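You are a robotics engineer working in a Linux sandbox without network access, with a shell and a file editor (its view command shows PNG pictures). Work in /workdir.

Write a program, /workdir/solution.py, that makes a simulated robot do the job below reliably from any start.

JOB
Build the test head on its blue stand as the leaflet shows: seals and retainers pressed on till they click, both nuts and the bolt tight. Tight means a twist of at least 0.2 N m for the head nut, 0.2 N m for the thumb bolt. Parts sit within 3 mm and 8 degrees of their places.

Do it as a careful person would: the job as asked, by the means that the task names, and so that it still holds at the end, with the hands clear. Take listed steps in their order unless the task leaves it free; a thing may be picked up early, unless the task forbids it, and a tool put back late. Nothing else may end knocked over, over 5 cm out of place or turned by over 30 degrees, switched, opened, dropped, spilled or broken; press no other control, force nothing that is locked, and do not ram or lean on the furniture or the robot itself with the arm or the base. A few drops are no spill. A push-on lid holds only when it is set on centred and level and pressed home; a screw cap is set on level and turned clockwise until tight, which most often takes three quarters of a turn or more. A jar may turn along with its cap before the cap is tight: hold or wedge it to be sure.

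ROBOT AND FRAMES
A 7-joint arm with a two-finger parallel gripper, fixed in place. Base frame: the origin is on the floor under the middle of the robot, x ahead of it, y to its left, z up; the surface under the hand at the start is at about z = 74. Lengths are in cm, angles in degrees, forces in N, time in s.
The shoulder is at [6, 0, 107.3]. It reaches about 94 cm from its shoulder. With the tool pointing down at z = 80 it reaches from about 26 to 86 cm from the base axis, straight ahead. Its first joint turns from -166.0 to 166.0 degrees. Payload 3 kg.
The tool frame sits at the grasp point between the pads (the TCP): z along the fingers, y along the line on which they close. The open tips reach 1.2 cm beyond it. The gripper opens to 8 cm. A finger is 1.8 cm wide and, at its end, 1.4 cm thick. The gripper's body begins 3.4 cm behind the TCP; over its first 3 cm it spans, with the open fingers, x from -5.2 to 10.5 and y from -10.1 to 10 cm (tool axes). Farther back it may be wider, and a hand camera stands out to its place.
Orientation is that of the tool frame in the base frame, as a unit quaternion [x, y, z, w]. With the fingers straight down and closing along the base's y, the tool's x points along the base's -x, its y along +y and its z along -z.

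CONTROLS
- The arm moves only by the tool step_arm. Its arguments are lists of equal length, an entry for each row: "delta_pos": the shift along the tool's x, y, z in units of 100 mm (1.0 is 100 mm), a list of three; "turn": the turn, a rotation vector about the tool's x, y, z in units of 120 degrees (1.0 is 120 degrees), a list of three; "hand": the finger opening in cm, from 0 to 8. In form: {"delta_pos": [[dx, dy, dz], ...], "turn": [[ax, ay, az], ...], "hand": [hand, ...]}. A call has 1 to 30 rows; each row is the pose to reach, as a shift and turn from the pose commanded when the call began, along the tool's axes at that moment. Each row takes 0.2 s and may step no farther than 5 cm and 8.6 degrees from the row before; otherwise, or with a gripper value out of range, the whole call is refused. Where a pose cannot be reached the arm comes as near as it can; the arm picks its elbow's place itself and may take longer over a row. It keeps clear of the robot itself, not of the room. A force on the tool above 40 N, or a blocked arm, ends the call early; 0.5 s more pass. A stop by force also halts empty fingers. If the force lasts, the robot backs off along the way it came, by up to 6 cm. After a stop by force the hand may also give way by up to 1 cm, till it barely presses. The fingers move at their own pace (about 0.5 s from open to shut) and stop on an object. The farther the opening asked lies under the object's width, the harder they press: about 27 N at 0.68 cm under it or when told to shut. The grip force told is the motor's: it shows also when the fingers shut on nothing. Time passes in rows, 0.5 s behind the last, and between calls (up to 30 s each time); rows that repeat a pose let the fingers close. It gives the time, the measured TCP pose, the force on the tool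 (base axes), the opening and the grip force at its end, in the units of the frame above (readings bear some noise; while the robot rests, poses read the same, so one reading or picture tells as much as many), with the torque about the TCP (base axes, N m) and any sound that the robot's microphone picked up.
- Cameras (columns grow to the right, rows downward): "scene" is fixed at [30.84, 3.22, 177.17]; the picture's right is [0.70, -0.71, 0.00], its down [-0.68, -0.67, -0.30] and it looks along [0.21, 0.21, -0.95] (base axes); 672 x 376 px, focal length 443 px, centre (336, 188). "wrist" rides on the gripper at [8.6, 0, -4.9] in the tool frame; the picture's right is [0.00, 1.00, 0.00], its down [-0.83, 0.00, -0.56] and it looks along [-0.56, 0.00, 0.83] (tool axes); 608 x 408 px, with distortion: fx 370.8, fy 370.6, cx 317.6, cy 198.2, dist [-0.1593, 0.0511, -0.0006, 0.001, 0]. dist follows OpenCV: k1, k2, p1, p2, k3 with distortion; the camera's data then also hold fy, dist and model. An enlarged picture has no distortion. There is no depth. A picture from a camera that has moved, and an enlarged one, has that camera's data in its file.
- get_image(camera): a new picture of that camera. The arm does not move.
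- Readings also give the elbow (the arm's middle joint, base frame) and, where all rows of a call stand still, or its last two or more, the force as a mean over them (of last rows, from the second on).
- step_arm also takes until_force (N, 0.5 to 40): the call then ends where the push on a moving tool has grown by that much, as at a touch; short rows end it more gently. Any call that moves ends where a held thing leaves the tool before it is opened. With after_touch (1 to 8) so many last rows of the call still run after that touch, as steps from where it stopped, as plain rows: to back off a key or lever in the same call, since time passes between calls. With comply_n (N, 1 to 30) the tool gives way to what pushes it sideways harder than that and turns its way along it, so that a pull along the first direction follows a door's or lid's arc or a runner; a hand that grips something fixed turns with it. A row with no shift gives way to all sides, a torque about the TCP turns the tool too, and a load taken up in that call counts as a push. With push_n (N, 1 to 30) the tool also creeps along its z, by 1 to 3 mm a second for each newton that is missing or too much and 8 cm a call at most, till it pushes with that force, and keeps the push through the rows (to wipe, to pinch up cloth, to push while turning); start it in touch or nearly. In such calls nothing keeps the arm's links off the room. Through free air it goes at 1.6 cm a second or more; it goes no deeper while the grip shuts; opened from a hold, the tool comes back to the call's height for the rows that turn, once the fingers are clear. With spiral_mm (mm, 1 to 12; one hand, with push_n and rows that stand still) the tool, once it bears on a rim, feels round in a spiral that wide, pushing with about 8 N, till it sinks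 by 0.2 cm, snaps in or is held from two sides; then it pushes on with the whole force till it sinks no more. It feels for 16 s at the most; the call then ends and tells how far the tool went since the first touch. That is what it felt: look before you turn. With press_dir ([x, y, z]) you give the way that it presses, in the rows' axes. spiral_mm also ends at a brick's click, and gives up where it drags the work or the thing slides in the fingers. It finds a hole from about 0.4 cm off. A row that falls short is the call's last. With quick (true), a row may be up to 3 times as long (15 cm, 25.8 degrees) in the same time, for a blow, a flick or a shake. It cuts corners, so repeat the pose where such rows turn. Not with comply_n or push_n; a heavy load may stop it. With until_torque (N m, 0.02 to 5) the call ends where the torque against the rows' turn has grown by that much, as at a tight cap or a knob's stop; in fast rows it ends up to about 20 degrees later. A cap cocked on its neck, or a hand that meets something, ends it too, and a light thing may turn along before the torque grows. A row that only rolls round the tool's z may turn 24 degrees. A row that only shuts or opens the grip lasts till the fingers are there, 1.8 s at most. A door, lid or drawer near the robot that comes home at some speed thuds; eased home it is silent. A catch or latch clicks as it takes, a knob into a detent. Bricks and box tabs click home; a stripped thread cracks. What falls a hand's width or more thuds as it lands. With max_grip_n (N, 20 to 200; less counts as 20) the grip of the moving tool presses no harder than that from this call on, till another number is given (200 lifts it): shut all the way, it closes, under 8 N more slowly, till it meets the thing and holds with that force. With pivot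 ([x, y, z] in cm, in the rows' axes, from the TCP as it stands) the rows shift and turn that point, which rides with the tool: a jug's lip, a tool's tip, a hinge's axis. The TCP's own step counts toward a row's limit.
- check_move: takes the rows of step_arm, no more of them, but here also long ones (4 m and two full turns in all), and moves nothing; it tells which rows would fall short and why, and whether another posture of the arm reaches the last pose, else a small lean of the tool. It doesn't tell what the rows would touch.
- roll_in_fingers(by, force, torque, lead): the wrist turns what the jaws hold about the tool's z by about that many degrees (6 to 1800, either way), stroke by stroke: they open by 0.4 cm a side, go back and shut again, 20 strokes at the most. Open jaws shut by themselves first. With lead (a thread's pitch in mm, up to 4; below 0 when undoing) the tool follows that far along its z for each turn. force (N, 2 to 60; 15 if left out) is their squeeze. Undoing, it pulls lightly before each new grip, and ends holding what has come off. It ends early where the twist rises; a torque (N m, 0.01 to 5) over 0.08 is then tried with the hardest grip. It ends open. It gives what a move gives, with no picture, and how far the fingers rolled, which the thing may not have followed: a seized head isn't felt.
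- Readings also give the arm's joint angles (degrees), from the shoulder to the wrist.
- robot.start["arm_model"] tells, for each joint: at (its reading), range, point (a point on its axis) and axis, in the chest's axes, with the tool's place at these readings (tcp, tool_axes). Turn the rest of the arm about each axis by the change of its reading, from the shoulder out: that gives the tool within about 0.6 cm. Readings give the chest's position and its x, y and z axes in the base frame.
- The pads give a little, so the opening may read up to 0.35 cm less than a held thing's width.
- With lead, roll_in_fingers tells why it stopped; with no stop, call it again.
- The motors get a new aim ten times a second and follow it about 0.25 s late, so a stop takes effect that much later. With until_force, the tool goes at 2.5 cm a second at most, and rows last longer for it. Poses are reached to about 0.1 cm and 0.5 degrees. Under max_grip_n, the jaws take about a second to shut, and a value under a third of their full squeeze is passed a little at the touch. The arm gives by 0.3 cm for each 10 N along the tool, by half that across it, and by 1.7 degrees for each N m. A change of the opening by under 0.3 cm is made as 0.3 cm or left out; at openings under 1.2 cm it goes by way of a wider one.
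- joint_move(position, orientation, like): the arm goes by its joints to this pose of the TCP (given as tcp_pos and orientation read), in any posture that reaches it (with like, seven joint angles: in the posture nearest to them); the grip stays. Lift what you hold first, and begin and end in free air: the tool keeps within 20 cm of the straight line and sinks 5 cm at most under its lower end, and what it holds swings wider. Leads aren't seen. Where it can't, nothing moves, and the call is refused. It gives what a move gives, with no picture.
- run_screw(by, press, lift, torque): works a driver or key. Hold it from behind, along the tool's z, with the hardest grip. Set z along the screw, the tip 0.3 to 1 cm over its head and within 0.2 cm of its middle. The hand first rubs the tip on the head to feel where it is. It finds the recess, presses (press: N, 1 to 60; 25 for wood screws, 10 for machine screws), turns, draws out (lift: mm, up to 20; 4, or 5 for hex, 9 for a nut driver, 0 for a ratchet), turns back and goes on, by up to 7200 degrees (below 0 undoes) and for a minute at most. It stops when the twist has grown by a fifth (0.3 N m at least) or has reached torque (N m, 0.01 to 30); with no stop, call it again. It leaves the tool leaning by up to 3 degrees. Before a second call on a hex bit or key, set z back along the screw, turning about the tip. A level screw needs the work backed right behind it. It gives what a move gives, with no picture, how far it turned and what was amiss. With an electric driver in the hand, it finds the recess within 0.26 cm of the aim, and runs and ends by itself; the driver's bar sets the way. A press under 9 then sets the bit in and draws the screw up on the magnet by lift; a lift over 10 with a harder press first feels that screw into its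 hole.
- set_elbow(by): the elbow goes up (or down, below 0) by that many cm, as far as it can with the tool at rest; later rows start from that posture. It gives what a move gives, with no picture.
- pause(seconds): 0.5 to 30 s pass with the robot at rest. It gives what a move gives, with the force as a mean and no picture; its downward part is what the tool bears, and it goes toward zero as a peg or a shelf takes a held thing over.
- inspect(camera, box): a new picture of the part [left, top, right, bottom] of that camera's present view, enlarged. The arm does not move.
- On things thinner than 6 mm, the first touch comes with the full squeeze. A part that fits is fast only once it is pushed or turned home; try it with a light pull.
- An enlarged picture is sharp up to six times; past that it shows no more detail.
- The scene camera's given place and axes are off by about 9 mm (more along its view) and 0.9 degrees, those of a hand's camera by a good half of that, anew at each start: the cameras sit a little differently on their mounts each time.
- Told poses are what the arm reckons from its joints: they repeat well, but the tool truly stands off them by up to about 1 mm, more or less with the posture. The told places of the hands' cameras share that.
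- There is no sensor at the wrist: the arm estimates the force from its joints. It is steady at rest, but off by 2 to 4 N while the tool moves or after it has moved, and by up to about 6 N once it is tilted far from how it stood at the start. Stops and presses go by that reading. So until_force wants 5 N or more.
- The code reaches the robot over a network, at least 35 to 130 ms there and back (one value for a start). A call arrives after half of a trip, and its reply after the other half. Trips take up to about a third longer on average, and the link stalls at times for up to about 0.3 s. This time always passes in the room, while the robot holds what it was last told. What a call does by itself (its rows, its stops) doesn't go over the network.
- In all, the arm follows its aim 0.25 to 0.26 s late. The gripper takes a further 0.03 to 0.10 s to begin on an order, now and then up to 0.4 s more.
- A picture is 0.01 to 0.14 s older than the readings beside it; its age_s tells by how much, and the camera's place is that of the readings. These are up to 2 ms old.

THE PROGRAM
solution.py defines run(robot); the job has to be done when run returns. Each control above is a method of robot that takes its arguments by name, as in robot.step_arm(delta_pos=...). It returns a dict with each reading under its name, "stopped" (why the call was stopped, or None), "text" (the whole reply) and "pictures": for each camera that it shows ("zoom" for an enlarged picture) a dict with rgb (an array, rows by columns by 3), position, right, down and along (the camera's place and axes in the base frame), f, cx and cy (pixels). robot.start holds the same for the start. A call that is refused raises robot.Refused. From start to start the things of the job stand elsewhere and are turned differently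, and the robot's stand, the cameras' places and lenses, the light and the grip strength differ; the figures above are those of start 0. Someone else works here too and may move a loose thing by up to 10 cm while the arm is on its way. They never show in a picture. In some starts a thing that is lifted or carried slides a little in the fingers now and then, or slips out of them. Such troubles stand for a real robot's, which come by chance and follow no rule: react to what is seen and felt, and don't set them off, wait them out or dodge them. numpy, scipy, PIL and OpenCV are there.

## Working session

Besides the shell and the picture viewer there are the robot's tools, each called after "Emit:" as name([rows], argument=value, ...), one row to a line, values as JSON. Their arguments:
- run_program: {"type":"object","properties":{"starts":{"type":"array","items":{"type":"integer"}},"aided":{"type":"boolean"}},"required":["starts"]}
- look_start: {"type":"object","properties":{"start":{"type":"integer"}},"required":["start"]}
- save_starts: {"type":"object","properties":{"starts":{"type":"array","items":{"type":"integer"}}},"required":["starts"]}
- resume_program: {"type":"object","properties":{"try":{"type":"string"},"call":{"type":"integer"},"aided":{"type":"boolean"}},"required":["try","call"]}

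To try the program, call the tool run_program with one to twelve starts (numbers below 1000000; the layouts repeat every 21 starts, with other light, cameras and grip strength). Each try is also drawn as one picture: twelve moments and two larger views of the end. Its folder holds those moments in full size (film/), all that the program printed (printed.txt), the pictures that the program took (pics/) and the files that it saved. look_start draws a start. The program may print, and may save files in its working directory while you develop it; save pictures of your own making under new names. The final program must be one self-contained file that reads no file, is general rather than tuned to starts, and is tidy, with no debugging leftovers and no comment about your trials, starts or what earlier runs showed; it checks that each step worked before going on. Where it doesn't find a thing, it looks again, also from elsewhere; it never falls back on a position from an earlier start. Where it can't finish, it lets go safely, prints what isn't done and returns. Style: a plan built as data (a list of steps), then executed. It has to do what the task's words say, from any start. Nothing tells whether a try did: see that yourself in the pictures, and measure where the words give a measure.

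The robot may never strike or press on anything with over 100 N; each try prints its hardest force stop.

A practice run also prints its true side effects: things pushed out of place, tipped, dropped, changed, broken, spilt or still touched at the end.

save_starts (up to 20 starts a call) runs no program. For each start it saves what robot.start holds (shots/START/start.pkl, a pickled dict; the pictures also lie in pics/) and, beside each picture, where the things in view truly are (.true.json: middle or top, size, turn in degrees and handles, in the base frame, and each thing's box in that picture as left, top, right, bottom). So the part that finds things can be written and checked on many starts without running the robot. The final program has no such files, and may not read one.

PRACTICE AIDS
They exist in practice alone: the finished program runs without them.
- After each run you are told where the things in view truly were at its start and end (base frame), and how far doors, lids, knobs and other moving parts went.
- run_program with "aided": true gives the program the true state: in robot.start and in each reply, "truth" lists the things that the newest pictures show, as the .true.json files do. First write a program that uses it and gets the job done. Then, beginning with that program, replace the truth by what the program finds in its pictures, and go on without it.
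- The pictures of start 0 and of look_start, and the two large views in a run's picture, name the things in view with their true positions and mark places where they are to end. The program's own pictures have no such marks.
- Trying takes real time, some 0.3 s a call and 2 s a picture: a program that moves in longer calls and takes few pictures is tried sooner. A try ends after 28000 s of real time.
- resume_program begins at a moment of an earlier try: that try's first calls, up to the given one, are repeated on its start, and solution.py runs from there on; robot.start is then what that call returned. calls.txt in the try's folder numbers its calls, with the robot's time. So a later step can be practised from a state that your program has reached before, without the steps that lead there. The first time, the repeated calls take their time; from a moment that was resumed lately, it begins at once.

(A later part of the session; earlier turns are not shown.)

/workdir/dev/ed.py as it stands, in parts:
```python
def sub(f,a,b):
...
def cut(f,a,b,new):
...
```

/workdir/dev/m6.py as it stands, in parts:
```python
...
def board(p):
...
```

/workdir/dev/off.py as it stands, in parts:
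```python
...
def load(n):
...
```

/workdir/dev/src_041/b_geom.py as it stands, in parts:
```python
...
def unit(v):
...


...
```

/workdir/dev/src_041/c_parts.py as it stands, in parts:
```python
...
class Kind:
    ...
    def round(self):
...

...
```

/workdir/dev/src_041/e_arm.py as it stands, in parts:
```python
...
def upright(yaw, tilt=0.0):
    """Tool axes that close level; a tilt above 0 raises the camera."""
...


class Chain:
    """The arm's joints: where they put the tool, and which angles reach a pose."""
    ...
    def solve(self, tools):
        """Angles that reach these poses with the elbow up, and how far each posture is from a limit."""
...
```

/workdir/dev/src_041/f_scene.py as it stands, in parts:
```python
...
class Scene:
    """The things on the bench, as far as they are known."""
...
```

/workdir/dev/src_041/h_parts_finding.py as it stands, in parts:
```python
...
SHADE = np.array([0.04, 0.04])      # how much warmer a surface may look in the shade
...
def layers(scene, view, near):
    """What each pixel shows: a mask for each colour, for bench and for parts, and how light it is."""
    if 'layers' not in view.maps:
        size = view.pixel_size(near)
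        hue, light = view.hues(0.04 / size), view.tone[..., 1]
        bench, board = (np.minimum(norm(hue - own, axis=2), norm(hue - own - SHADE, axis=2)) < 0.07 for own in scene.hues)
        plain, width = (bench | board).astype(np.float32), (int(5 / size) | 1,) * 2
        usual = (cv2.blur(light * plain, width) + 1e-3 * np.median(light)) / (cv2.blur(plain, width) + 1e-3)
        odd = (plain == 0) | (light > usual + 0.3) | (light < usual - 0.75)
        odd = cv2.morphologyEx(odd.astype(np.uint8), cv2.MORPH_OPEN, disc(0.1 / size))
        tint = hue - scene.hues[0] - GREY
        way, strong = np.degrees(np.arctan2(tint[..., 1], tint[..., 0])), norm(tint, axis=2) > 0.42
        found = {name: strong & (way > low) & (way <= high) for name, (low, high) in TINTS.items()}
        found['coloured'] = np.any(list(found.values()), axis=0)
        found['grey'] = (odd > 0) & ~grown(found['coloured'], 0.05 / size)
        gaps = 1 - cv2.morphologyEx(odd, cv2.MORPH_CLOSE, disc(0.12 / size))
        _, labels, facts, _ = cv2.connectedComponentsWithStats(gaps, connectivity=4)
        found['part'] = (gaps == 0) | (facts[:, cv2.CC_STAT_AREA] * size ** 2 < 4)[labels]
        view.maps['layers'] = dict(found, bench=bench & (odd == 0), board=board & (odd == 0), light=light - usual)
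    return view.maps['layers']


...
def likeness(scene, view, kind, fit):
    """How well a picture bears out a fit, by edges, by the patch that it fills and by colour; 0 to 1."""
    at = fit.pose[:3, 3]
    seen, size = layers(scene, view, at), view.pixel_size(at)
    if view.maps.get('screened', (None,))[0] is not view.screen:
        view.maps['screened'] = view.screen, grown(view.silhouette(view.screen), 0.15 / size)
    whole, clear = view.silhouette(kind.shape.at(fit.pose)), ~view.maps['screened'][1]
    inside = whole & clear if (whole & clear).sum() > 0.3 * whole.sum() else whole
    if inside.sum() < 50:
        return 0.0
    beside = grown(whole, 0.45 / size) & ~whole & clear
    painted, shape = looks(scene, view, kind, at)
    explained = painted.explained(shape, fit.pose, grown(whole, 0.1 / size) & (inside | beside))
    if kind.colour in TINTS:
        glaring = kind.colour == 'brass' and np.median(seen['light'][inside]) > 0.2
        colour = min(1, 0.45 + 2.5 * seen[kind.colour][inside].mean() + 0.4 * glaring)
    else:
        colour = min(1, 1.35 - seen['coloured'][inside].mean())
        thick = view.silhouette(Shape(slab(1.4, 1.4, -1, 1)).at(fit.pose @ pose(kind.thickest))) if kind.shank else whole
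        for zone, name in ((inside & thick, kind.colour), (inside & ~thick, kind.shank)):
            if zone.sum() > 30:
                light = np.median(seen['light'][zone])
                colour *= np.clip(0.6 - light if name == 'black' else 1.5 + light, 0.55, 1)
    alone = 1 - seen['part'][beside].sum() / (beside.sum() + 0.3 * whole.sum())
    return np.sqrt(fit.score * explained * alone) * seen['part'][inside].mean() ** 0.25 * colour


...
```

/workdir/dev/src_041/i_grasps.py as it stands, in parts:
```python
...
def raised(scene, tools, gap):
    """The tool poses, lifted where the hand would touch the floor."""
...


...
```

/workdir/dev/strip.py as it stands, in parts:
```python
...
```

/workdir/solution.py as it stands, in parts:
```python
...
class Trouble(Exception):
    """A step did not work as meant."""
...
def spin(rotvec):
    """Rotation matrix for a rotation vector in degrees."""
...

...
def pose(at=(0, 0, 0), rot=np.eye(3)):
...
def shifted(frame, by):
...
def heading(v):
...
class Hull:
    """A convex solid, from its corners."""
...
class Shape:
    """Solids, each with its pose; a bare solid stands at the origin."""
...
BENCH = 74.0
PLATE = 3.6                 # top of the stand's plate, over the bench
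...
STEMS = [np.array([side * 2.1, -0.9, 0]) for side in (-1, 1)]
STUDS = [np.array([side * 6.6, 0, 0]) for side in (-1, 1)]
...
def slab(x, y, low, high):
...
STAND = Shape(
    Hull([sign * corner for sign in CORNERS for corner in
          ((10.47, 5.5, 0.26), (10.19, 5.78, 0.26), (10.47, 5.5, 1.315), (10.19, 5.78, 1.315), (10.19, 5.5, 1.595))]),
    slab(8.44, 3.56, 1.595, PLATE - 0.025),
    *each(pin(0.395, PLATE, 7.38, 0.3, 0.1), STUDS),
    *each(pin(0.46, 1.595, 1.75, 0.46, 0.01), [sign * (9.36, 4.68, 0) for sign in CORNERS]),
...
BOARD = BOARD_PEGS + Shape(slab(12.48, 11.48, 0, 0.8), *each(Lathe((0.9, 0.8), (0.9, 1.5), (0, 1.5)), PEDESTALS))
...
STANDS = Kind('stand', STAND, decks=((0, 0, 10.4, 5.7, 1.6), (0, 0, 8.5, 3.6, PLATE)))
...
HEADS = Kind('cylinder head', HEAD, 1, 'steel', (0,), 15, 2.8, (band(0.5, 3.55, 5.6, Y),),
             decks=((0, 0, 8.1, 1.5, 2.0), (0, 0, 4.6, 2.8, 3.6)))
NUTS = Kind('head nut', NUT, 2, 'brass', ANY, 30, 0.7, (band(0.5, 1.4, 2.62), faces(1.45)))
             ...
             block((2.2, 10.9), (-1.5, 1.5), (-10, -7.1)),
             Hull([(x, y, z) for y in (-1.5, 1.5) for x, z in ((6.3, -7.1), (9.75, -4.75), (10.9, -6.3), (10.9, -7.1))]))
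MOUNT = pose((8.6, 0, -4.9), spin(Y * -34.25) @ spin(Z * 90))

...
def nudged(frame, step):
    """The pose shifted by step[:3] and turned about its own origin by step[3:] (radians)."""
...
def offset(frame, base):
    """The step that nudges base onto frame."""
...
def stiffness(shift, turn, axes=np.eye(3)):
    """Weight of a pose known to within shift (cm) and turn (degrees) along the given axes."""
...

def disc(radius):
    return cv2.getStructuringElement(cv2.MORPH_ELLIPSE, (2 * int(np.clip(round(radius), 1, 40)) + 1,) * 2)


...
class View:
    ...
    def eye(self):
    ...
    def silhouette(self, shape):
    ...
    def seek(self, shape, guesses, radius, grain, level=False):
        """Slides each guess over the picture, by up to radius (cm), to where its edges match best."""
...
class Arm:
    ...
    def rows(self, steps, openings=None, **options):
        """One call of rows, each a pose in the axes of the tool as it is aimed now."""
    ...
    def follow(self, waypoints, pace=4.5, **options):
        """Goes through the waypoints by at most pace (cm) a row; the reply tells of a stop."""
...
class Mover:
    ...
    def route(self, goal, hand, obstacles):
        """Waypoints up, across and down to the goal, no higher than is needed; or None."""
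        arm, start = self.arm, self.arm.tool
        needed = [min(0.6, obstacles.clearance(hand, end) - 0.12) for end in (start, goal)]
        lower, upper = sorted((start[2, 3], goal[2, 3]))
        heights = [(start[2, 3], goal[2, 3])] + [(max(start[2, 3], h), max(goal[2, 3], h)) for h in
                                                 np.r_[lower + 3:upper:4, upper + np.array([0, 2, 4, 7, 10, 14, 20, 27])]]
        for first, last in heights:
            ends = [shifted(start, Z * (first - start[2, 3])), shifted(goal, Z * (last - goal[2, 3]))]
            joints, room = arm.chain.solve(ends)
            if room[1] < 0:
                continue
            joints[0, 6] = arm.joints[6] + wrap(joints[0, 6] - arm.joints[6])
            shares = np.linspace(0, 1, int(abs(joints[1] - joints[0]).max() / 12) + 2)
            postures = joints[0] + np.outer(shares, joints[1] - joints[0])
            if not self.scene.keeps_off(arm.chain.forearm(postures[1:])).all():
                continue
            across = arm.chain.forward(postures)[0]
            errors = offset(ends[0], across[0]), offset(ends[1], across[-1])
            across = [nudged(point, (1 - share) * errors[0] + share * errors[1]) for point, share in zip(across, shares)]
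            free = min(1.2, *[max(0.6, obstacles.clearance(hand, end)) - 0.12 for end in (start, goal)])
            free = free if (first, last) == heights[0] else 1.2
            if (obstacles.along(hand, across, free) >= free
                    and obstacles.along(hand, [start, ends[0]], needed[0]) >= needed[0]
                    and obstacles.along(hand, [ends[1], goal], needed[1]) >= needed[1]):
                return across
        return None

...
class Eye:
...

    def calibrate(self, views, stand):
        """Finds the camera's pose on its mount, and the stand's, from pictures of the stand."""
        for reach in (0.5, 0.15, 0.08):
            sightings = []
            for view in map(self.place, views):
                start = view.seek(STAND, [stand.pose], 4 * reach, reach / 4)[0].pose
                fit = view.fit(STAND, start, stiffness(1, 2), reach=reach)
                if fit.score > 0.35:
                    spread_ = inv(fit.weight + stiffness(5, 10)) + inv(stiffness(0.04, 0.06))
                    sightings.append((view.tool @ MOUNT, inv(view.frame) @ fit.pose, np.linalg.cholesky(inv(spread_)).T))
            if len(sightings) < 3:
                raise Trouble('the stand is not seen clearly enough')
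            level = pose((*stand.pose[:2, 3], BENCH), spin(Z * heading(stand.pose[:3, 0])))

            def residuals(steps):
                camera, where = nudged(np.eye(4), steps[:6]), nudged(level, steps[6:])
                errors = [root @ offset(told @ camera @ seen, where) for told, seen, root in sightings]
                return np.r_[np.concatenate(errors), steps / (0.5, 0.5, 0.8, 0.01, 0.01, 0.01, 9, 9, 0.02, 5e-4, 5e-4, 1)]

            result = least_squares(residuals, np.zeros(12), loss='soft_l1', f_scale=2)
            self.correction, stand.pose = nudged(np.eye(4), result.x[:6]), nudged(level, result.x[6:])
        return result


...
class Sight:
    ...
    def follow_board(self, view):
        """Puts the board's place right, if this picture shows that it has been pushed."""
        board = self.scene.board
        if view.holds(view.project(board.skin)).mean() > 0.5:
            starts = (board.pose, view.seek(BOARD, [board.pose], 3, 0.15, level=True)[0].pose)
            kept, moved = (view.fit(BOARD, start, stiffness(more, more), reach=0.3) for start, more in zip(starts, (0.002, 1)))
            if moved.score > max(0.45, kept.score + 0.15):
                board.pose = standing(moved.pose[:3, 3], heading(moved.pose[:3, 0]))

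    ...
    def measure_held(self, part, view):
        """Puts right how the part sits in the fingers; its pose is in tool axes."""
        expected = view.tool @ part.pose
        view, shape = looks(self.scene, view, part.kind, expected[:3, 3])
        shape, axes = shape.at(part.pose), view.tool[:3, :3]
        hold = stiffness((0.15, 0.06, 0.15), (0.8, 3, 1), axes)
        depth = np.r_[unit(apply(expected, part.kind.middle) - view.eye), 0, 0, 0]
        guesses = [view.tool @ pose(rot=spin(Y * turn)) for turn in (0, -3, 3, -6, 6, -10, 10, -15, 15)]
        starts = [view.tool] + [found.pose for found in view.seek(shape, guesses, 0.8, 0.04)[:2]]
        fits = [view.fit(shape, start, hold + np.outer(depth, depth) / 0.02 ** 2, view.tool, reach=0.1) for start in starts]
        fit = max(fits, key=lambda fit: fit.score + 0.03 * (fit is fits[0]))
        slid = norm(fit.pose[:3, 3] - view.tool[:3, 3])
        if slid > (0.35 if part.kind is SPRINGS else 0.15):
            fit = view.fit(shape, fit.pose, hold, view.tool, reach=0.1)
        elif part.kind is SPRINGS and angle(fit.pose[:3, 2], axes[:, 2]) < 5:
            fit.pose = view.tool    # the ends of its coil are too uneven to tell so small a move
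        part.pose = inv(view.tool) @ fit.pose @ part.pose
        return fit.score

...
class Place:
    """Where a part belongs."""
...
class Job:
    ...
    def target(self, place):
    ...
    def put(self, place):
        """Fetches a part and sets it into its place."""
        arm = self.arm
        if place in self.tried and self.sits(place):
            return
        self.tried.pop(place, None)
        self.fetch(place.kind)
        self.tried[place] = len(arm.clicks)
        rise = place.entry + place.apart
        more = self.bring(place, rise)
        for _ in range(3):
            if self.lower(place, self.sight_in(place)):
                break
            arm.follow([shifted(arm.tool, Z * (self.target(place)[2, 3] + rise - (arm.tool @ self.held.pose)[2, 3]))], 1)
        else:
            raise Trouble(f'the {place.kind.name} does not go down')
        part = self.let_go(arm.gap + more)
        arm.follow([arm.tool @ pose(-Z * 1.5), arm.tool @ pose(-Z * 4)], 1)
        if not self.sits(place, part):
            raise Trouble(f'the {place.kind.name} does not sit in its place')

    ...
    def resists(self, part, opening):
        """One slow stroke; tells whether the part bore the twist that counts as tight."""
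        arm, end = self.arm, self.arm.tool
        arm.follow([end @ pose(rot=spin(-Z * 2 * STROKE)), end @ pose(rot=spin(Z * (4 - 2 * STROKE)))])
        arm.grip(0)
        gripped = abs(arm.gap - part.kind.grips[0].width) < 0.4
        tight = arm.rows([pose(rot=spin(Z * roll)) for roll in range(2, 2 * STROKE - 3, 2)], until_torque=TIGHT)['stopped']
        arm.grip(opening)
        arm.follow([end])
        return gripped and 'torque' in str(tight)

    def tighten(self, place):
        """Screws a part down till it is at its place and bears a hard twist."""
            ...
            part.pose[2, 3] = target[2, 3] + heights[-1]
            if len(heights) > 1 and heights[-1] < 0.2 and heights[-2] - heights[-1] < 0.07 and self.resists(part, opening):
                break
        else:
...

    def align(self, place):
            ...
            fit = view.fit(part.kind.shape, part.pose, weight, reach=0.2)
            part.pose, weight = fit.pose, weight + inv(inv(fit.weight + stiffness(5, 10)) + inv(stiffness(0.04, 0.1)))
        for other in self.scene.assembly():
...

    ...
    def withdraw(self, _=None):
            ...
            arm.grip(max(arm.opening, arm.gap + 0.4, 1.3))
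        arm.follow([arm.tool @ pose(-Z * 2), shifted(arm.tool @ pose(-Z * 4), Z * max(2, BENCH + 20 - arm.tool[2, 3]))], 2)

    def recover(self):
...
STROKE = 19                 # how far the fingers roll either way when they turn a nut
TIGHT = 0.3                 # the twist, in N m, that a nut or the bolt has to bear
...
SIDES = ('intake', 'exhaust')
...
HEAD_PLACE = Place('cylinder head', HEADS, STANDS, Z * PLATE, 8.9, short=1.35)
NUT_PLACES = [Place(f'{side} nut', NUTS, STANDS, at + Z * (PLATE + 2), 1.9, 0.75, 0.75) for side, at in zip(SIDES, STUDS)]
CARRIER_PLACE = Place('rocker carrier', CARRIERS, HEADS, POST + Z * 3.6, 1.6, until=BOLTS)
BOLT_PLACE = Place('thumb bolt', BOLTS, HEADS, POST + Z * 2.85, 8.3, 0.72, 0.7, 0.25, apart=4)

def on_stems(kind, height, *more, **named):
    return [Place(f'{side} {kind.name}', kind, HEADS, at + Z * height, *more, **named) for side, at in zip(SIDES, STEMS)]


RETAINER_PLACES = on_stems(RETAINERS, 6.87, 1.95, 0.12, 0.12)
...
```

```bash
cd /workdir; python3 - <<'EOF'
exec(open('/workdir/dev/ed.py').read())
sub('c', """             Hull([(x, y, z) for y in (-1.5, 1.5) for x, z in ((6.3, -7.1), (9.75, -4.75), (10.9, -6.3), (10.9, -7.1))]))""",
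"""             Hull([(x, y, z) for y in (-1.5, 1.5) for x, z in
                   ((6.3, -7.1), (9.75, -4.75), (10.9, -6.3), (10.9, -7.1))]))""")
sub('f', """        heights = [(start[2, 3], goal[2, 3])] + [(max(start[2, 3], h), max(goal[2, 3], h)) for h in
                                                 np.r_[lower + 3:upper:4, upper + np.array([0, 2, 4, 7, 10, 14, 20, 27])]]
""", """        levels = np.r_[lower, lower + 3:upper:4, upper + np.array([0, 2, 4, 7, 10, 14, 20, 27])]
        heights = [(max(start[2, 3], level), max(goal[2, 3], level)) for level in levels]
""")
sub('f', """            errors = offset(ends[0], across[0]), offset(ends[1], across[-1])
            across = [nudged(point, (1 - share) * errors[0] + share * errors[1]) for point, share in zip(across, shares)]
""", """            errors = np.c_[1 - shares, shares] @ [offset(ends[0], across[0]), offset(ends[1], across[-1])]
            across = list(map(nudged, across, errors))
""")
cut('g', "    def calibrate(self, views, stand):", None, '''    def calibrate(self, views, stand):
        """Finds the camera's pose on its mount, and the stand's, from pictures of the stand."""
        expected = (0.5, 0.5, 0.8, 0.01, 0.01, 0.01, 9, 9, 0.02, 5e-4, 5e-4, 1)     # how far off each may be
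        for reach in (0.5, 0.15, 0.08):
            sightings = []
            for view in map(self.place, views):
                start = view.seek(STAND, [stand.pose], 4 * reach, reach / 4)[0].pose
                fit = view.fit(STAND, start, stiffness(1, 2), reach=reach)
                if fit.score > 0.35:
                    root = np.linalg.cholesky(loosened(fit.weight, 0.04, 0.06)).T
                    sightings.append((view.tool @ MOUNT, inv(view.frame) @ fit.pose, root))
            if len(sightings) < 3:
                raise Trouble('the stand is not seen clearly enough')
            level = pose((*stand.pose[:2, 3], BENCH), spin(Z * heading(stand.pose[:3, 0])))

            def residuals(steps):
                camera, where = nudged(np.eye(4), steps[:6]), nudged(level, steps[6:])
                errors = [root @ offset(told @ camera @ seen, where) for told, seen, root in sightings]
                return np.r_[np.concatenate(errors), steps / expected]

            found = least_squares(residuals, np.zeros(12), loss='soft_l1', f_scale=2).x
            self.correction, stand.pose = nudged(np.eye(4), found[:6]), nudged(level, found[6:])
''')
sub('d', '''def disc(radius):''', '''def loosened(weight, shift, turn):
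    """The weight of a fit, allowing for an error of the camera's own pose."""
    return inv(inv(weight + stiffness(5, 10)) + inv(stiffness(shift, turn)))


def disc(radius):''')
sub('j', "weight + inv(inv(fit.weight + stiffness(5, 10)) + inv(stiffness(0.04, 0.1)))", "weight + loosened(fit.weight, 0.04, 0.1)")
sub('h_parts_finding.py', """        bench, board = (np.minimum(norm(hue - own, axis=2), norm(hue - own - SHADE, axis=2)) < 0.07 for own in scene.hues)
""", """        bench, board = (np.minimum(norm(hue - own, axis=2), norm(hue - own - SHADE, axis=2)) < 0.07
                        for own in scene.hues)
""")
sub('h_parts_finding.py', """        thick = view.silhouette(Shape(slab(1.4, 1.4, -1, 1)).at(fit.pose @ pose(kind.thickest))) if kind.shank else whole
""", """        core = Shape(slab(1.4, 1.4, -1, 1)).at(fit.pose @ pose(kind.thickest))
        thick = view.silhouette(core) if kind.shank else whole
""")
sub('h', """            starts = (board.pose, view.seek(BOARD, [board.pose], 3, 0.15, level=True)[0].pose)
            kept, moved = (view.fit(BOARD, start, stiffness(more, more), reach=0.3) for start, more in zip(starts, (0.002, 1)))
""", """            found = view.seek(BOARD, [board.pose], 3, 0.15, level=True)[0]
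            kept = view.fit(BOARD, board.pose, stiffness(0.002, 0.002), reach=0.3)
            moved = view.fit(BOARD, found.pose, stiffness(1, 1), reach=0.3)
""")
sub('h', """        fits = [view.fit(shape, start, hold + np.outer(depth, depth) / 0.02 ** 2, view.tool, reach=0.1) for start in starts]
""", """        firm = hold + np.outer(depth, depth) / 0.02 ** 2
        fits = [view.fit(shape, start, firm, view.tool, reach=0.1) for start in starts]
""")
sub('j', """            arm.follow([shifted(arm.tool, Z * (self.target(place)[2, 3] + rise - (arm.tool @ self.held.pose)[2, 3]))], 1)
""", """            reached = (arm.tool @ self.held.pose - self.target(place))[2, 3]
            arm.follow([shifted(arm.tool, Z * (rise - reached))], 1)
""")
sub('j', """        tight = arm.rows([pose(rot=spin(Z * roll)) for roll in range(2, 2 * STROKE - 3, 2)], until_torque=TIGHT)['stopped']
""", """        stroke = [pose(rot=spin(Z * roll)) for roll in range(2, 2 * STROKE - 3, 2)]
        tight = arm.rows(stroke, until_torque=TIGHT)['stopped']
""")
sub('j', """            if len(heights) > 1 and heights[-1] < 0.2 and heights[-2] - heights[-1] < 0.07 and self.resists(part, opening):
""", """            down = len(heights) > 1 and heights[-1] < 0.2 and heights[-2] - heights[-1] < 0.07
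            if down and self.resists(part, opening):
""")
sub('j', """        arm.follow([arm.tool @ pose(-Z * 2), shifted(arm.tool @ pose(-Z * 4), Z * max(2, BENCH + 20 - arm.tool[2, 3]))], 2)
""", """        rise = max(2, BENCH + 20 - arm.tool[2, 3])
        arm.follow([arm.tool @ pose(-Z * 2), shifted(arm.tool @ pose(-Z * 4), Z * rise)], 2)
""")
sub('k', """NUT_PLACES = [Place(f'{side} nut', NUTS, STANDS, at + Z * (PLATE + 2), 1.9, 0.75, 0.75) for side, at in zip(SIDES, STUDS)]
""", """NUT_PLACES = [Place(f'{side} nut', NUTS, STANDS, at + Z * (PLATE + 2), 1.9, 0.75, 0.75)
              for side, at in zip(SIDES, STUDS)]
""")
sub('k', """    return [Place(f'{side} {kind.name}', kind, HEADS, at + Z * height, *more, **named) for side, at in zip(SIDES, STEMS)]
""", """    return [Place(f'{side} {kind.name}', kind, HEADS, at + Z * height, *more, **named)
            for side, at in zip(SIDES, STEMS)]
""")
EOF
python3 dev/strip.py; python3 -c "import solution"; cp solution.py dev/clean_042.py
```

```text
2310 lines
```

Emit:
run_program(starts=[100,103,107,110,112,116], aided=false)

```text
start 100: the program ran to its end; ended at 1398 s after 603 calls; force stops 0; side effects: none; picture: runs/042_start100/film.png
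truly, at the start (base frame, cm): bright intake valve middle [39.8, 50.5, 78.5], turned 57.0 degrees; black exhaust valve middle [55.2, 47.9, 78.5], turned -106.0 degrees; cylinder head middle [25.2, 71.8, 76.4], turned 1.0 degrees; spring seat middle [55.9, 19.1, 75.8], turned -45.0 degrees; valve spring middle [56.6, 31.9, 75.6], turned 142.0 degrees; spring seat middle [60.1, 23.3, 75.8], turned -45.0 degrees; valve spring middle [87.8, 12.6, 75.6], turned -63.0 degrees; lash cap middle [64.4, 52.3, 74.5], turned -161.0 degrees; rocker carrier middle [75.7, 32.0, 75.7], turned 136.0 degrees; stem seal middle [79.7, 0.4, 74.5], turned -151.0 degrees; spring retainer middle [69.2, 24.3, 75.3], turned -176.0 degrees; head nut middle [49.9, 65.9, 74.7], turned -22.0 degrees; stem seal middle [77.5, 38.2, 74.5], turned 115.0 degrees; spring retainer middle [59.6, 9.6, 74.9], turned 24.0 degrees; head nut middle [51.5, 56.8, 74.7], turned -142.0 degrees; thumb bolt middle [52.5, 15.7, 75.2], turned -7.0 degrees
truly, at the end (base frame, cm): cylinder head middle [48.1, 41.0, 80.0], turned -45.0 degrees; spring seat middle [46.0, 41.8, 81.5], turned 9.0 degrees; valve spring middle [46.0, 41.8, 83.2], turned 174.0 degrees; lash cap middle [46.1, 41.9, 86.2], turned 23.0 degrees; spring seat middle [48.9, 38.8, 81.5], turned -56.0 degrees; valve spring middle [49.0, 38.9, 83.2], turned -14.0 degrees; lash cap middle [49.0, 38.9, 86.2], turned -157.0 degrees; rocker carrier middle [48.9, 41.8, 84.9], turned -45.0 degrees; spring retainer middle [46.0, 41.9, 85.0], turned -151.0 degrees; head nut middle [52.8, 36.3, 80.3], turned -128.0 degrees; spring retainer middle [49.0, 38.9, 85.0], turned 176.0 degrees; head nut middle [43.4, 45.7, 80.3], turned -76.0 degrees; thumb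 bolt middle [49.3, 42.2, 85.4], turned 121.0 degrees; leaflet middle [66.4, 69.9, 87.3], turned -44.0 degrees; kitting board middle [67.9, 18.4, 76.9], turned -45.0 degrees
done

start 103: the program ran to its end; ended at 3817 s after 2115 calls; force stops 0; side effects: none; picture: runs/042_start103/film.png
truly, at the start (base frame, cm): bright intake valve middle [64.8, 46.7, 78.5], turned 79.0 degrees; black exhaust valve middle [39.4, 70.7, 78.5], turned -37.0 degrees; cylinder head middle [40.5, 55.9, 76.4], turned -44.0 degrees; spring seat middle [59.4, 15.6, 75.8], turned -45.0 degrees; valve spring middle [62.1, 4.2, 75.2], turned -46.0 degrees; lash cap middle [65.4, 31.6, 74.5], turned -42.0 degrees; spring seat middle [63.6, 19.8, 75.8], turned -45.0 degrees; valve spring middle [48.4, 29.4, 75.6], turned 38.0 degrees; lash cap middle [44.6, 18.0, 74.5], turned -84.0 degrees; rocker carrier middle [87.0, -0.4, 77.7], turned -153.0 degrees; stem seal middle [65.9, 14.3, 75.3], turned -179.0 degrees; spring retainer middle [85.5, 32.3, 74.5], turned 3.0 degrees; head nut middle [57.2, 43.4, 74.7], turned 132.0 degrees; stem seal middle [89.8, 23.8, 74.5], turned -42.0 degrees; spring retainer middle [65.2, -3.7, 74.5], turned 141.0 degrees; head nut middle [36.9, 39.5, 74.7], turned 6.0 degrees
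truly, at the end (base frame, cm): cylinder head middle [51.6, 37.4, 80.0], turned -45.0 degrees; valve spring middle [49.5, 38.3, 83.2], turned 65.0 degrees; rocker carrier middle [87.0, -0.4, 77.7], turned -153.0 degrees; spring retainer middle [89.0, 36.4, 74.5], turned 3.0 degrees; spring retainer middle [49.5, 38.3, 85.0], turned -174.0 degrees; head nut middle [47.0, 42.1, 80.3], turned -96.0 degrees; thumb bolt middle [38.9, 29.9, 74.9], turned -119.0 degrees; kitting board middle [71.4, 14.8, 76.9], turned -45.0 degrees; leaflet middle [71.6, 64.8, 87.3], turned -54.0 degrees
put exhaust spring retainer: no spring retainer could be taken
put exhaust spring retainer: no spring retainer could be taken
put exhaust spring retainer: no spring retainer could be taken
put exhaust spring retainer: no spring retainer could be taken
put exhaust spring retainer: no spring retainer could be taken
put exhaust spring retainer: no spring retainer could be taken
put exhaust spring retainer: no spring retainer could be taken
not done: put exhaust spring retainer, press exhaust spring retainer, put intake lash cap, put exhaust lash cap, recheck intake spring retainer, recheck exhaust spring retainer, put rocker carrier, put thumb bolt, tighten thumb bolt, withdraw

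start 107: the program ran to its end; ended at 1526 s after 692 calls; force stops 0; side effects: none; picture: runs/042_start107/film.png
truly, at the start (base frame, cm): bright intake valve middle [30.9, 31.6, 78.5], turned -138.0 degrees; black exhaust valve middle [46.5, 61.1, 78.5], turned 112.0 degrees; cylinder head middle [33.3, 45.2, 76.4], turned -17.0 degrees; spring seat middle [62.9, 4.9, 75.8], turned -45.0 degrees; valve spring middle [55.0, 7.1, 75.2], turned 51.0 degrees; lash cap middle [80.5, -19.1, 74.5], turned -86.0 degrees; spring seat middle [67.2, 9.2, 75.8], turned -45.0 degrees; valve spring middle [50.4, 15.9, 75.6], turned 33.0 degrees; lash cap middle [69.9, -11.9, 74.5], turned -81.0 degrees; rocker carrier middle [81.0, -3.8, 78.5], turned 8.0 degrees; stem seal middle [48.3, 22.7, 74.5], turned 13.0 degrees; spring retainer middle [85.7, -15.5, 74.5], turned 73.0 degrees; head nut middle [22.8, 34.5, 74.7], turned -49.0 degrees; stem seal middle [74.2, 7.4, 75.3], turned 136.0 degrees; spring retainer middle [67.9, 22.5, 74.5], turned -29.0 degrees; head nut middle [56.7, 48.2, 74.7], turned 53.0 degrees
truly, at the end (base frame, cm): cylinder head middle [55.2, 26.8, 80.0], turned -45.0 degrees; spring seat middle [53.0, 27.6, 81.5], turned -30.0 degrees; valve spring middle [56.1, 24.8, 83.2], turned 64.0 degrees; lash cap middle [56.1, 24.8, 86.2], turned -38.0 degrees; spring seat middle [56.1, 24.8, 81.5], turned -40.0 degrees; valve spring middle [53.1, 27.7, 83.2], turned 31.0 degrees; lash cap middle [53.1, 27.7, 86.2], turned -35.0 degrees; rocker carrier middle [56.0, 27.6, 84.9], turned -45.0 degrees; spring retainer middle [56.1, 24.7, 85.0], turned 126.0 degrees; head nut middle [59.8, 22.2, 80.3], turned -161.0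 degrees; spring retainer middle [53.1, 27.7, 85.0], turned 31.0 degrees; head nut middle [50.5, 31.5, 80.3], turned -40.0 degrees; thumb bolt middle [56.4, 28.1, 85.4], turned 144.0 degrees; leaflet middle [83.2, 47.8, 87.3], turned -41.0 degrees; kitting board middle [75.0, 4.2, 76.9], turned -45.0 degrees
put cylinder head: it slipped in the fingers
put cylinder head: it slipped in the fingers
put exhaust spring retainer: it slipped in the fingers
done

start 110: the program ran to its end; ended at 1282 s after 551 calls; force stops 0; side effects: none; picture: runs/042_start110/film.png
truly, at the start (base frame, cm): bright intake valve middle [45.7, 75.3, 78.5], turned -23.0 degrees; black exhaust valve middle [36.2, 33.5, 78.5], turned -125.0 degrees; cylinder head middle [28.0, 56.0, 76.4], turned 100.0 degrees; spring seat middle [59.4, 8.5, 75.8], turned -45.0 degrees; valve spring middle [82.1, 19.0, 75.6], turned 99.0 degrees; lash cap middle [94.2, 2.7, 74.5], turned 156.0 degrees; spring seat middle [63.6, 12.7, 75.8], turned -45.0 degrees; valve spring middle [74.8, 26.3, 75.6], turned -29.0 degrees; lash cap middle [77.9, 7.4, 75.3], turned 19.0 degrees; rocker carrier middle [83.2, -10.1, 77.7], turned 163.0 degrees; stem seal middle [53.4, 3.6, 74.5], turned -58.0 degrees; spring retainer middle [48.1, 11.7, 74.5], turned -155.0 degrees; head nut middle [48.0, 43.2, 74.7], turned -81.0 degrees; stem seal middle [71.9, 6.2, 75.3], turned 74.0 degrees; spring retainer middle [46.4, 20.4, 74.5], turned -2.0 degrees; head nut middle [42.5, 46.1, 74.7], turned 158.0 degrees
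truly, at the end (base frame, cm): cylinder head middle [51.6, 30.3, 80.0], turned -45.0 degrees; spring seat middle [52.4, 28.2, 81.5], turned -41.0 degrees; valve spring middle [52.5, 28.2, 83.2], turned 90.0 degrees; lash cap middle [49.5, 31.2, 86.2], turned 13.0 degrees; spring seat middle [49.4, 31.1, 81.5], turned -40.0 degrees; valve spring middle [49.5, 31.1, 83.2], turned -31.0 degrees; lash cap middle [52.5, 28.2, 86.2], turned 45.0 degrees; rocker carrier middle [52.4, 31.1, 84.9], turned -45.0 degrees; spring retainer middle [52.5, 28.2, 85.0], turned -173.0 degrees; head nut middle [47.0, 35.1, 80.3], turned -28.0 degrees; spring retainer middle [49.5, 31.2, 85.0], turned 2.0 degrees; head nut middle [56.3, 25.7, 80.3], turned 62.0 degrees; thumb bolt middle [52.8, 31.5, 85.4], turned -177.0 degrees; leaflet middle [83.2, 46.1, 87.3], turned -53.0 degrees; kitting board middle [71.4, 7.7, 76.9], turned -45.0 degrees
done

start 112: the program ran to its end; ended at 1293 s after 568 calls; force stops 0; side effects: none; picture: runs/042_start112/film.png
truly, at the start (base frame, cm): bright intake valve middle [22.8, 54.8, 78.5], turned -129.0 degrees; black exhaust valve middle [37.8, 56.4, 78.5], turned 154.0 degrees; cylinder head middle [32.9, 81.0, 76.4], turned 137.0 degrees; spring seat middle [56.0, 16.9, 75.8], turned -45.0 degrees; valve spring middle [64.5, 48.0, 75.6], turned -59.0 degrees; lash cap middle [45.0, 33.4, 74.5], turned 133.0 degrees; spring seat middle [60.2, 21.2, 75.8], turned -45.0 degrees; valve spring middle [56.9, 6.5, 75.6], turned -36.0 degrees; rocker carrier middle [76.0, 16.7, 78.5], turned 157.0 degrees; stem seal middle [36.6, 28.8, 74.5], turned -32.0 degrees; spring retainer middle [54.2, 28.8, 74.5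], turned -105.0 degrees; head nut middle [38.4, 38.7, 74.7], turned -143.0 degrees; stem seal middle [59.3, 2.7, 74.5], turned -87.0 degrees; spring retainer middle [73.3, 36.6, 74.5], turned -178.0 degrees; head nut middle [48.9, 62.7, 74.7], turned -27.0 degrees; thumb bolt middle [44.4, 22.9, 74.9], turned -129.0 degrees
truly, at the end (base frame, cm): cylinder head middle [48.1, 41.0, 80.0], turned -45.0 degrees; spring seat middle [46.1, 41.9, 81.5], turned 10.0 degrees; valve spring middle [49.0, 38.9, 83.2], turned -100.0 degrees; lash cap middle [46.0, 41.9, 86.2], turned 138.0 degrees; spring seat middle [49.0, 38.9, 81.5], turned 10.0 degrees; valve spring middle [46.0, 41.9, 83.2], turned 26.0 degrees; lash cap middle [48.9, 38.9, 86.2], turned 162.0 degrees; rocker carrier middle [49.0, 41.8, 84.9], turned -45.0 degrees; spring retainer middle [46.0, 41.9, 85.0], turned -30.0 degrees; head nut middle [43.4, 45.7, 80.3], turned 126.0 degrees; spring retainer middle [49.0, 38.9, 85.0], turned 157.0 degrees; head nut middle [52.7, 36.4, 80.3], turned -126.0 degrees; thumb bolt middle [49.3, 42.2, 85.4], turned -174.0 degrees; leaflet middle [66.8, 66.6, 87.3], turned -43.0 degrees; kitting board middle [68.0, 16.3, 76.9], turned -45.0 degrees
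done

start 116: the program ran to its end; ended at 1336 s after 572 calls; force stops 0; side effects: none; picture: runs/042_start116/film.png
truly, at the start (base frame, cm): bright intake valve middle [36.9, 34.2, 78.5], turned -131.0 degrees; black exhaust valve middle [41.4, 51.9, 78.5], turned -157.0 degrees; cylinder head middle [27.2, 44.5, 76.4], turned 162.0 degrees; spring seat middle [55.6, 18.8, 75.8], turned -45.0 degrees; valve spring middle [74.1, 34.6, 75.6], turned 177.0 degrees; lash cap middle [52.7, 25.5, 74.5], turned -101.0 degrees; spring seat middle [59.9, 23.0, 75.8], turned -45.0 degrees; valve spring middle [68.2, 8.1, 76.4], turned -62.0 degrees; lash cap middle [46.3, 23.1, 74.5], turned -103.0 degrees; rocker carrier middle [64.6, 40.2, 77.7], turned -160.0 degrees; stem seal middle [63.6, 16.7, 75.3], turned 64.0 degrees; spring retainer middle [47.9, 30.1, 74.5], turned 97.0 degrees; head nut middle [44.2, 64.0, 74.7], turned 151.0 degrees; stem seal middle [42.4, 23.9, 74.5], turned 141.0 degrees; spring retainer middle [69.1, -5.8, 74.5], turned -47.0 degrees; head nut middle [21.4, 68.6, 74.7], turned 99.0 degrees
truly, at the end (base frame, cm): cylinder head middle [48.0, 40.9, 80.0], turned -45.0 degrees; spring seat middle [48.8, 38.8, 81.5], turned 8.0 degrees; valve spring middle [48.9, 38.8, 83.2], turned 154.0 degrees; lash cap middle [46.0, 41.9, 86.2], turned -86.0 degrees; spring seat middle [45.9, 41.8, 81.5], turned 9.0 degrees; valve spring middle [45.9, 41.8, 83.2], turned 8.0 degrees; lash cap middle [48.9, 38.9, 86.2], turned -87.0 degrees; rocker carrier middle [48.9, 41.8, 84.9], turned -45.0 degrees; spring retainer middle [48.9, 38.9, 85.0], turned 127.0 degrees; head nut middle [52.7, 36.4, 80.3], turned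 45.0 degrees; spring retainer middle [45.9, 41.8, 85.0], turned 8.0 degrees; head nut middle [43.4, 45.7, 80.3], turned 136.0 degrees; thumb bolt middle [49.2, 42.1, 85.4], turned -161.0 degrees; leaflet middle [70.8, 64.2, 87.3], turned -38.0 degrees; kitting board middle [67.6, 18.0, 76.9], turned -45.0 degrees
put intake spring retainer: it slipped in the fingers
done
```

```bash
cd /workdir; ls runs/042_start103 | head; ls runs/042_start103/pics | wc -l; tail -5 runs/042_start103/calls.txt | cut -c1-200; cmp solution.py dev/clean_042.py && echo same
```

```text
calls.txt
film
film.png
pics
printed.txt
solution.py
2176
2111 3807.1 s inspect
2112 3808.3 s inspect
2113 3809.7 s inspect
2114 3815.1 s step_arm
2115 3816.7 s step_arm
same
```

View /workdir/runs/042_start103/film.png

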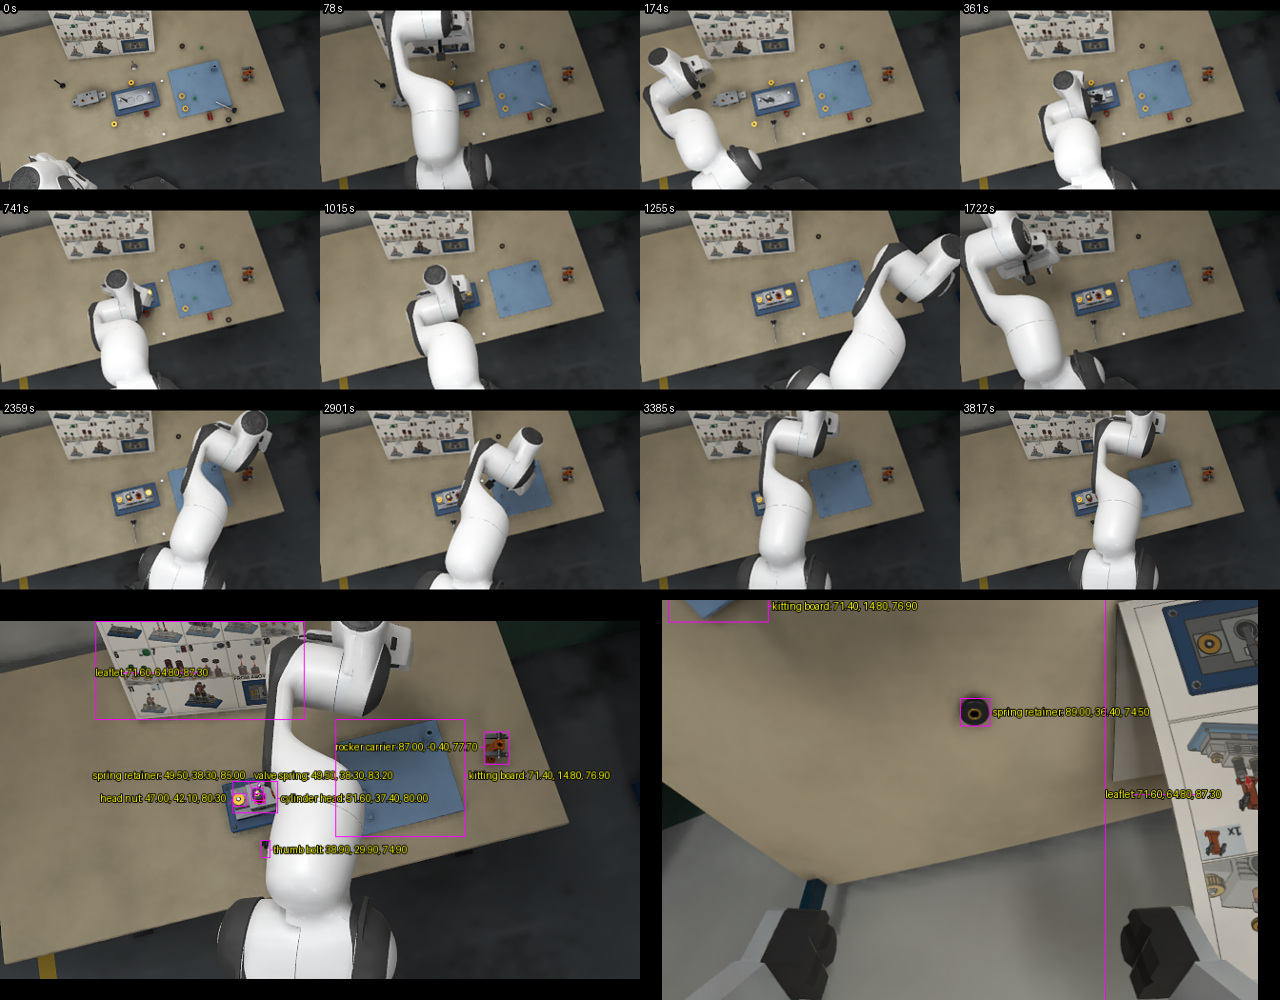

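Emit:
save_starts(starts=[103])

```text
shots/103: start.pkl, pics/000_scene.true.json, pics/000_wrist.true.json
```

```bash
cd /workdir; cat dev/t4.py; cat dev/data.py | head -40; ls shots | tr '\n' ' '
```

```text
# planner on the true scenes of the data set
exec(open('/workdir/dev/data.py').read())
def work(run):
    st=dict(load(sorted(glob.glob(run+'/*_wide.png'))[0])['state'],start=pickle.load(open(RUNS[0]+'/end.pk','rb'))['start'])
    class R: start=st['start']; Refused=Exception
    job=Job(R); restore(job,st); sc=job.scene; out=[]
    sc.hues=hues_of(run); job.sight.tell=lambda *a:None
    for f in sorted(glob.glob(run+'/*_wide.png')): job.sight.scan(opened(f)[0])
    for k,t in enumerate(parts_of(run)):
        kind=TN[t['name']]; c=np.array(t['centre'])
        if t['tilt']==0 and kind.round: sc.add(kind,pose((*c[:2],t['foot_top_z'][0]))); continue
        f=glob.glob(run+'/*_close%02d.png'%k)
        if not f: out.append('no picture '+kind.name); continue
        v=opened(f[0])[0].coarse(c); L=layers(sc,v,c); p=c
        if kind.core:
            m=L['part']&(norm(v.ground(BENCH+1)-c,axis=2)<6)&~grown(v.silhouette(sc.stand.shape),3); d=cv2.distanceTransform(m.astype(np.uint8),cv2.DIST_L2,3); p=v.on_level(np.array(np.unravel_index(d.argmax(),d.shape)[::-1]),BENCH+1)
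        fit=identify(sc,v,kind,p); sc.add(kind,fit.pose).score=fit.score
    sc.footings+=[p.middle for p in sc.loose()]
    for p in sc.loose():
        t0=time.time(); g=job.planner.building_grasp(p)
        if not g:
            g=job.planner.moving_grasp(p); s='%s r%.0f lean%.0f sc%.2f:'%(p.kind.name.split()[-1],norm(p.middle[:2]),p.lean,p.score)
            if g:
                held=replace(p,pose=inv(g.tool)@p.pose); job.arm.tool=g.tool
                try: T=job.planner.setting_down(held,g.tilt,g.grip.width+1.6); th=Thing(p.kind,T@held.pose); s+=' tilt %.0f>%.0f w%.1f lean>%.0f drop %.2f r%.0f'%(np.degrees(np.arcsin(g.tool[2,0])),g.tilt,g.grip.width,th.lean,th.skin[:,2].min()-BENCH,norm(th.middle[:2]))
                except Trouble as e: s+=' NO SPOT'
            else: b=job.planner.blocker(p); s+=' BLOCKED by %s'%(b and b.kind.name)
            out.append(s+' %.1fs'%(time.time()-t0))
    return run[-2:]+' (%d) '%len(sc.loose())+'\n   '.join(out)
if __name__=='__main__':
    with Pool(2) as P: print('\n'.join(P.map(work,[r for r in RUNS if r[-2:] in sys.argv[1:]],1)))
exec(open('/workdir/dev/off.py').read()); exec(open('/workdir/dev/devlib.py').read())
from multiprocessing import Pool
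cv2.setNumThreads(1)
def trace(*a): pass
TN={k.replace('_',' '):v for k,v in NAMES.items()}
RUNS=sorted(glob.glob('/workdir/runs/029_*')+glob.glob('/workdir/runs/030_*'))
TC=pickle.load(open('/workdir/dev/trueC.pk','rb'))
def parts_of(run):
    ps=json.load(open(run+'/parts.json')); ps.sort(key=lambda t: heading(t['centre'])); return ps
def scene_of(st):
    class J: pass
    j=J(); j.scene=Scene(); j.sight=J(); j.sight.eye=J(); j.arm=J(); restore(j,st); return j.scene
HUES={}
def hues_of(run):
    if run not in HUES:
        st=load(sorted(glob.glob(run+'/*_wide.png'))[0])['state']; sc=scene_of(st); fs=sorted(glob.glob(run+'/*_setup.png'))
        wide=[f for f in fs if (lambda d:d['box'][2]-d['box'][0]>600)(load(f))]
        i=[k for k,f in enumerate(fs) if f not in wide][0]
        v=mkview(load(fs[i-1]),st['C']); h=v.hues(1); near=(norm(v.ground(BENCH)-sc.stand.pose[:3,3],axis=2)<20)&(h.sum(2)>0)
        a=np.median(h[near],0)
        v=mkview(load(fs[-1]),st['C']); b=np.median(v.hues(1)[v.silhouette(sc.board.shape)],0)
        HUES[run]=[a,b]
    return HUES[run]
def opened(f):
    d=load(f); st=d['state']; sc=scene_of(st)
    if 'hues' not in st: sc.hues=hues_of(os.path.dirname(f))
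    return mkview(d,st['C']), sc, d
def centre_crop(v,c,r,size=150):
    p=v.project(np.array(c)); s=r/v.pixel_size(np.array(c)); k=size/2/s
    return cv2.warpAffine(cv2.GaussianBlur(v.rgb,(0,0),max(.1,.35/k)),np.array([[k,0,size/2-k*p[0]],[0,k,size/2-k*p[1]]]),(size,size))
0 1 10 103 11 12 13 14 15 16 17 18 19 2 3 4 5 6 7 8 9 
```

```bash
cd /workdir; cat > /tmp/r.py <<'EOF'
exec(open('/workdir/dev/data.py').read())
st=pickle.load(open('/workdir/shots/103/start.pkl','rb'))
print(st['chest position'], st['chest axes']); m=st['arm_model']
for k in m: print(k, np.round(m[k],2).tolist())
ch=Chain(st); P=ch.points
print('links', norm(P[3]-P[1]), norm(P[5]-P[3]), norm(ch.tool[:3,3]-P[5]))
c=np.array([89,36.4,74.5]); print('dist',norm(c-P[1]))
for yaw in (0,180):
  for tilt in range(-66,67,6):
    rot=upright(heading(c-P[1])+yaw,tilt)
    # tips at centre
    best=None
    for back in np.arange(-4,6,0.1):
        t=pose(c-unit((c-P[1])*(1,1,0))*back-rot[:,2]*0.8,rot); j,room=ch.solve([t])
        if room[0]>=1: best=(round(back,1),j[0].round(0)); break
    t=pose(c-rot[:,2]*0.8,rot); print(yaw,tilt,best,'lift %.2f'%(raised(Scene(),t[None].copy(),3.3)[0,2,3]-t[2,3]))
EOF
OMP_NUM_THREADS=1 python3 /tmp/r.py
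```

```text
[0.01, 0.0, 107.29] [[1.0, 0.0, 0.0], [0.0, 1.0, 0.0], [0.0, 0.0, 1.0]]
at [72.5, -29.62, 0.51, 152.99, 0.47, 56.66, 72.77]
range [[-164.0, 164.0], [-99.0, 99.0], [-164.0, 164.0], [6.0, 174.0], [-164.0, 164.0], [-33.0, 179.0], [-209.0, 119.0]]
point [[6.0, 0.0, 0.0], [6.0, 0.0, 0.0], [1.3, -14.89, 27.47], [3.39, -8.03, 31.55], [14.19, 26.94, 17.31], [14.19, 26.94, 17.31], [16.78, 35.35, 6.61]]
axis [[0.0, 0.0, 1.0], [-0.95, 0.3, 0.0], [-0.15, -0.47, 0.87], [-0.96, 0.29, -0.0], [0.25, 0.8, -0.55], [-0.95, 0.3, 0.0], [-0.0, 0.0, -1.0]]Traceback (most recent call last):
  File "/tmp/r.py", line 4, in <module>
    for k in m: print(k, np.round(m[k],2).tolist())
                         ~~~~~~~~^^^^^^^^
    return _wrapfunc(a, 'round', decimals=decimals, out=out)
    return _wrapit(obj, method, *args, **kwds)
    result = getattr(arr, method)(*args, **kwds)
numpy._core._exceptions._UFuncOutputCastingError: Cannot cast ufunc 'multiply' output from dtype('float64') to dtype('bool') with casting rule 'same_kind'
```

```bash
cd /workdir; sed -i 's/^for k in m: print.*$/print({k:m[k] for k in m if k not in ("at","range","point","axis")})/' /tmp/r.py; OMP_NUM_THREADS=1 python3 /tmp/r.py
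```

```text
[0.01, 0.0, 107.29] [[1.0, 0.0, 0.0], [0.0, 1.0, 0.0], [0.0, 0.0, 1.0]]
{'slides': [False, False, False, False, False, False, False], 'tcp': [16.75, 35.35, -3.39], 'tool_axes': [[-1.0, 0.0016, 0.0025], [0.0016, 1.0, 0.0002], [-0.0025, 0.0002, -1.0]]}
links 32.66030465259012 39.27236305597105 22.489368599407147
dist 96.37159436265439
0 -66 (np.float64(3.7), array([ 24.,  94.,   0.,  42.,   0., -22.,  -0.])) lift 6.87
0 -60 (np.float64(2.5), array([ 24.,  93.,   0.,  39.,   0., -12.,  -0.])) lift 5.69
0 -54 (np.float64(1.7), array([24., 93.,  0., 35.,  0., -2., -0.])) lift 4.45
0 -48 (np.float64(1.5), array([24., 91.,  0., 35., -0.,  6.,  0.])) lift 3.33
0 -42 (np.float64(1.6), array([24., 90.,  0., 34., -0., 14.,  0.])) lift 2.20
0 -36 (np.float64(2.1), array([24., 88.,  0., 34., -0., 22., -0.])) lift 1.04
0 -30 (np.float64(3.0), array([24., 85.,  0., 36., -0., 29., -0.])) lift 0.37
0 -24 (np.float64(4.1), array([24., 84.,  0., 36., -0., 36., -0.])) lift 0.30
0 -18 (np.float64(5.5), array([24., 83.,  0., 36., -0., 44., -0.])) lift 0.23
0 -12 None lift 0.15
0 -6 None lift 0.06
0 0 None lift 0.00
0 6 None lift 0.06
0 12 None lift 0.15
0 18 None lift 0.23
0 24 None lift 0.30
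0 30 None lift 0.37
0 36 None lift 0.42
0 42 None lift 0.47
0 48 None lift 0.51
0 54 None lift 1.11
0 60 None lift 1.88
0 66 None lift 2.62
180 -66 None lift 6.87
180 -60 None lift 5.69
180 -54 None lift 4.45
180 -48 None lift 3.33
180 -42 None lift 2.20
180 -36 None lift 1.04
180 -30 None lift 0.37
180 -24 None lift 0.30
180 -18 None lift 0.23
180 -12 None lift 0.15
180 -6 None lift 0.06
180 0 None lift 0.00
180 6 None lift 0.06
180 12 None lift 0.15
180 18 (np.float64(5.5), array([  24.,   82.,    0.,   36.,   -0.,   44., -180.])) lift 0.23
180 24 (np.float64(4.1), array([  24.,   84.,    0.,   36.,   -0.,   36., -180.])) lift 0.30
180 30 (np.float64(2.9), array([  24.,   86.,    0.,   34.,   -0.,   30., -180.])) lift 0.37
180 36 (np.float64(2.1), array([  24.,   88.,    0.,   35.,   -0.,   22., -180.])) lift 0.42
180 42 (np.float64(1.6), array([  24.,   90.,    0.,   34.,   -0.,   14., -180.])) lift 0.47
180 48 (np.float64(1.5), array([  24.,   91.,    0.,   35.,   -0.,    6., -180.])) lift 0.51
180 54 (np.float64(1.7), array([  24.,   93.,    0.,   35.,    0.,   -2., -180.])) lift 1.11
180 60 (np.float64(2.5), array([  24.,   93.,    0.,   39.,    0.,  -12., -180.])) lift 1.88
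180 66 (np.float64(3.7), array([  24.,   94.,    0.,   42.,    0.,  -22., -180.])) lift 2.62
```

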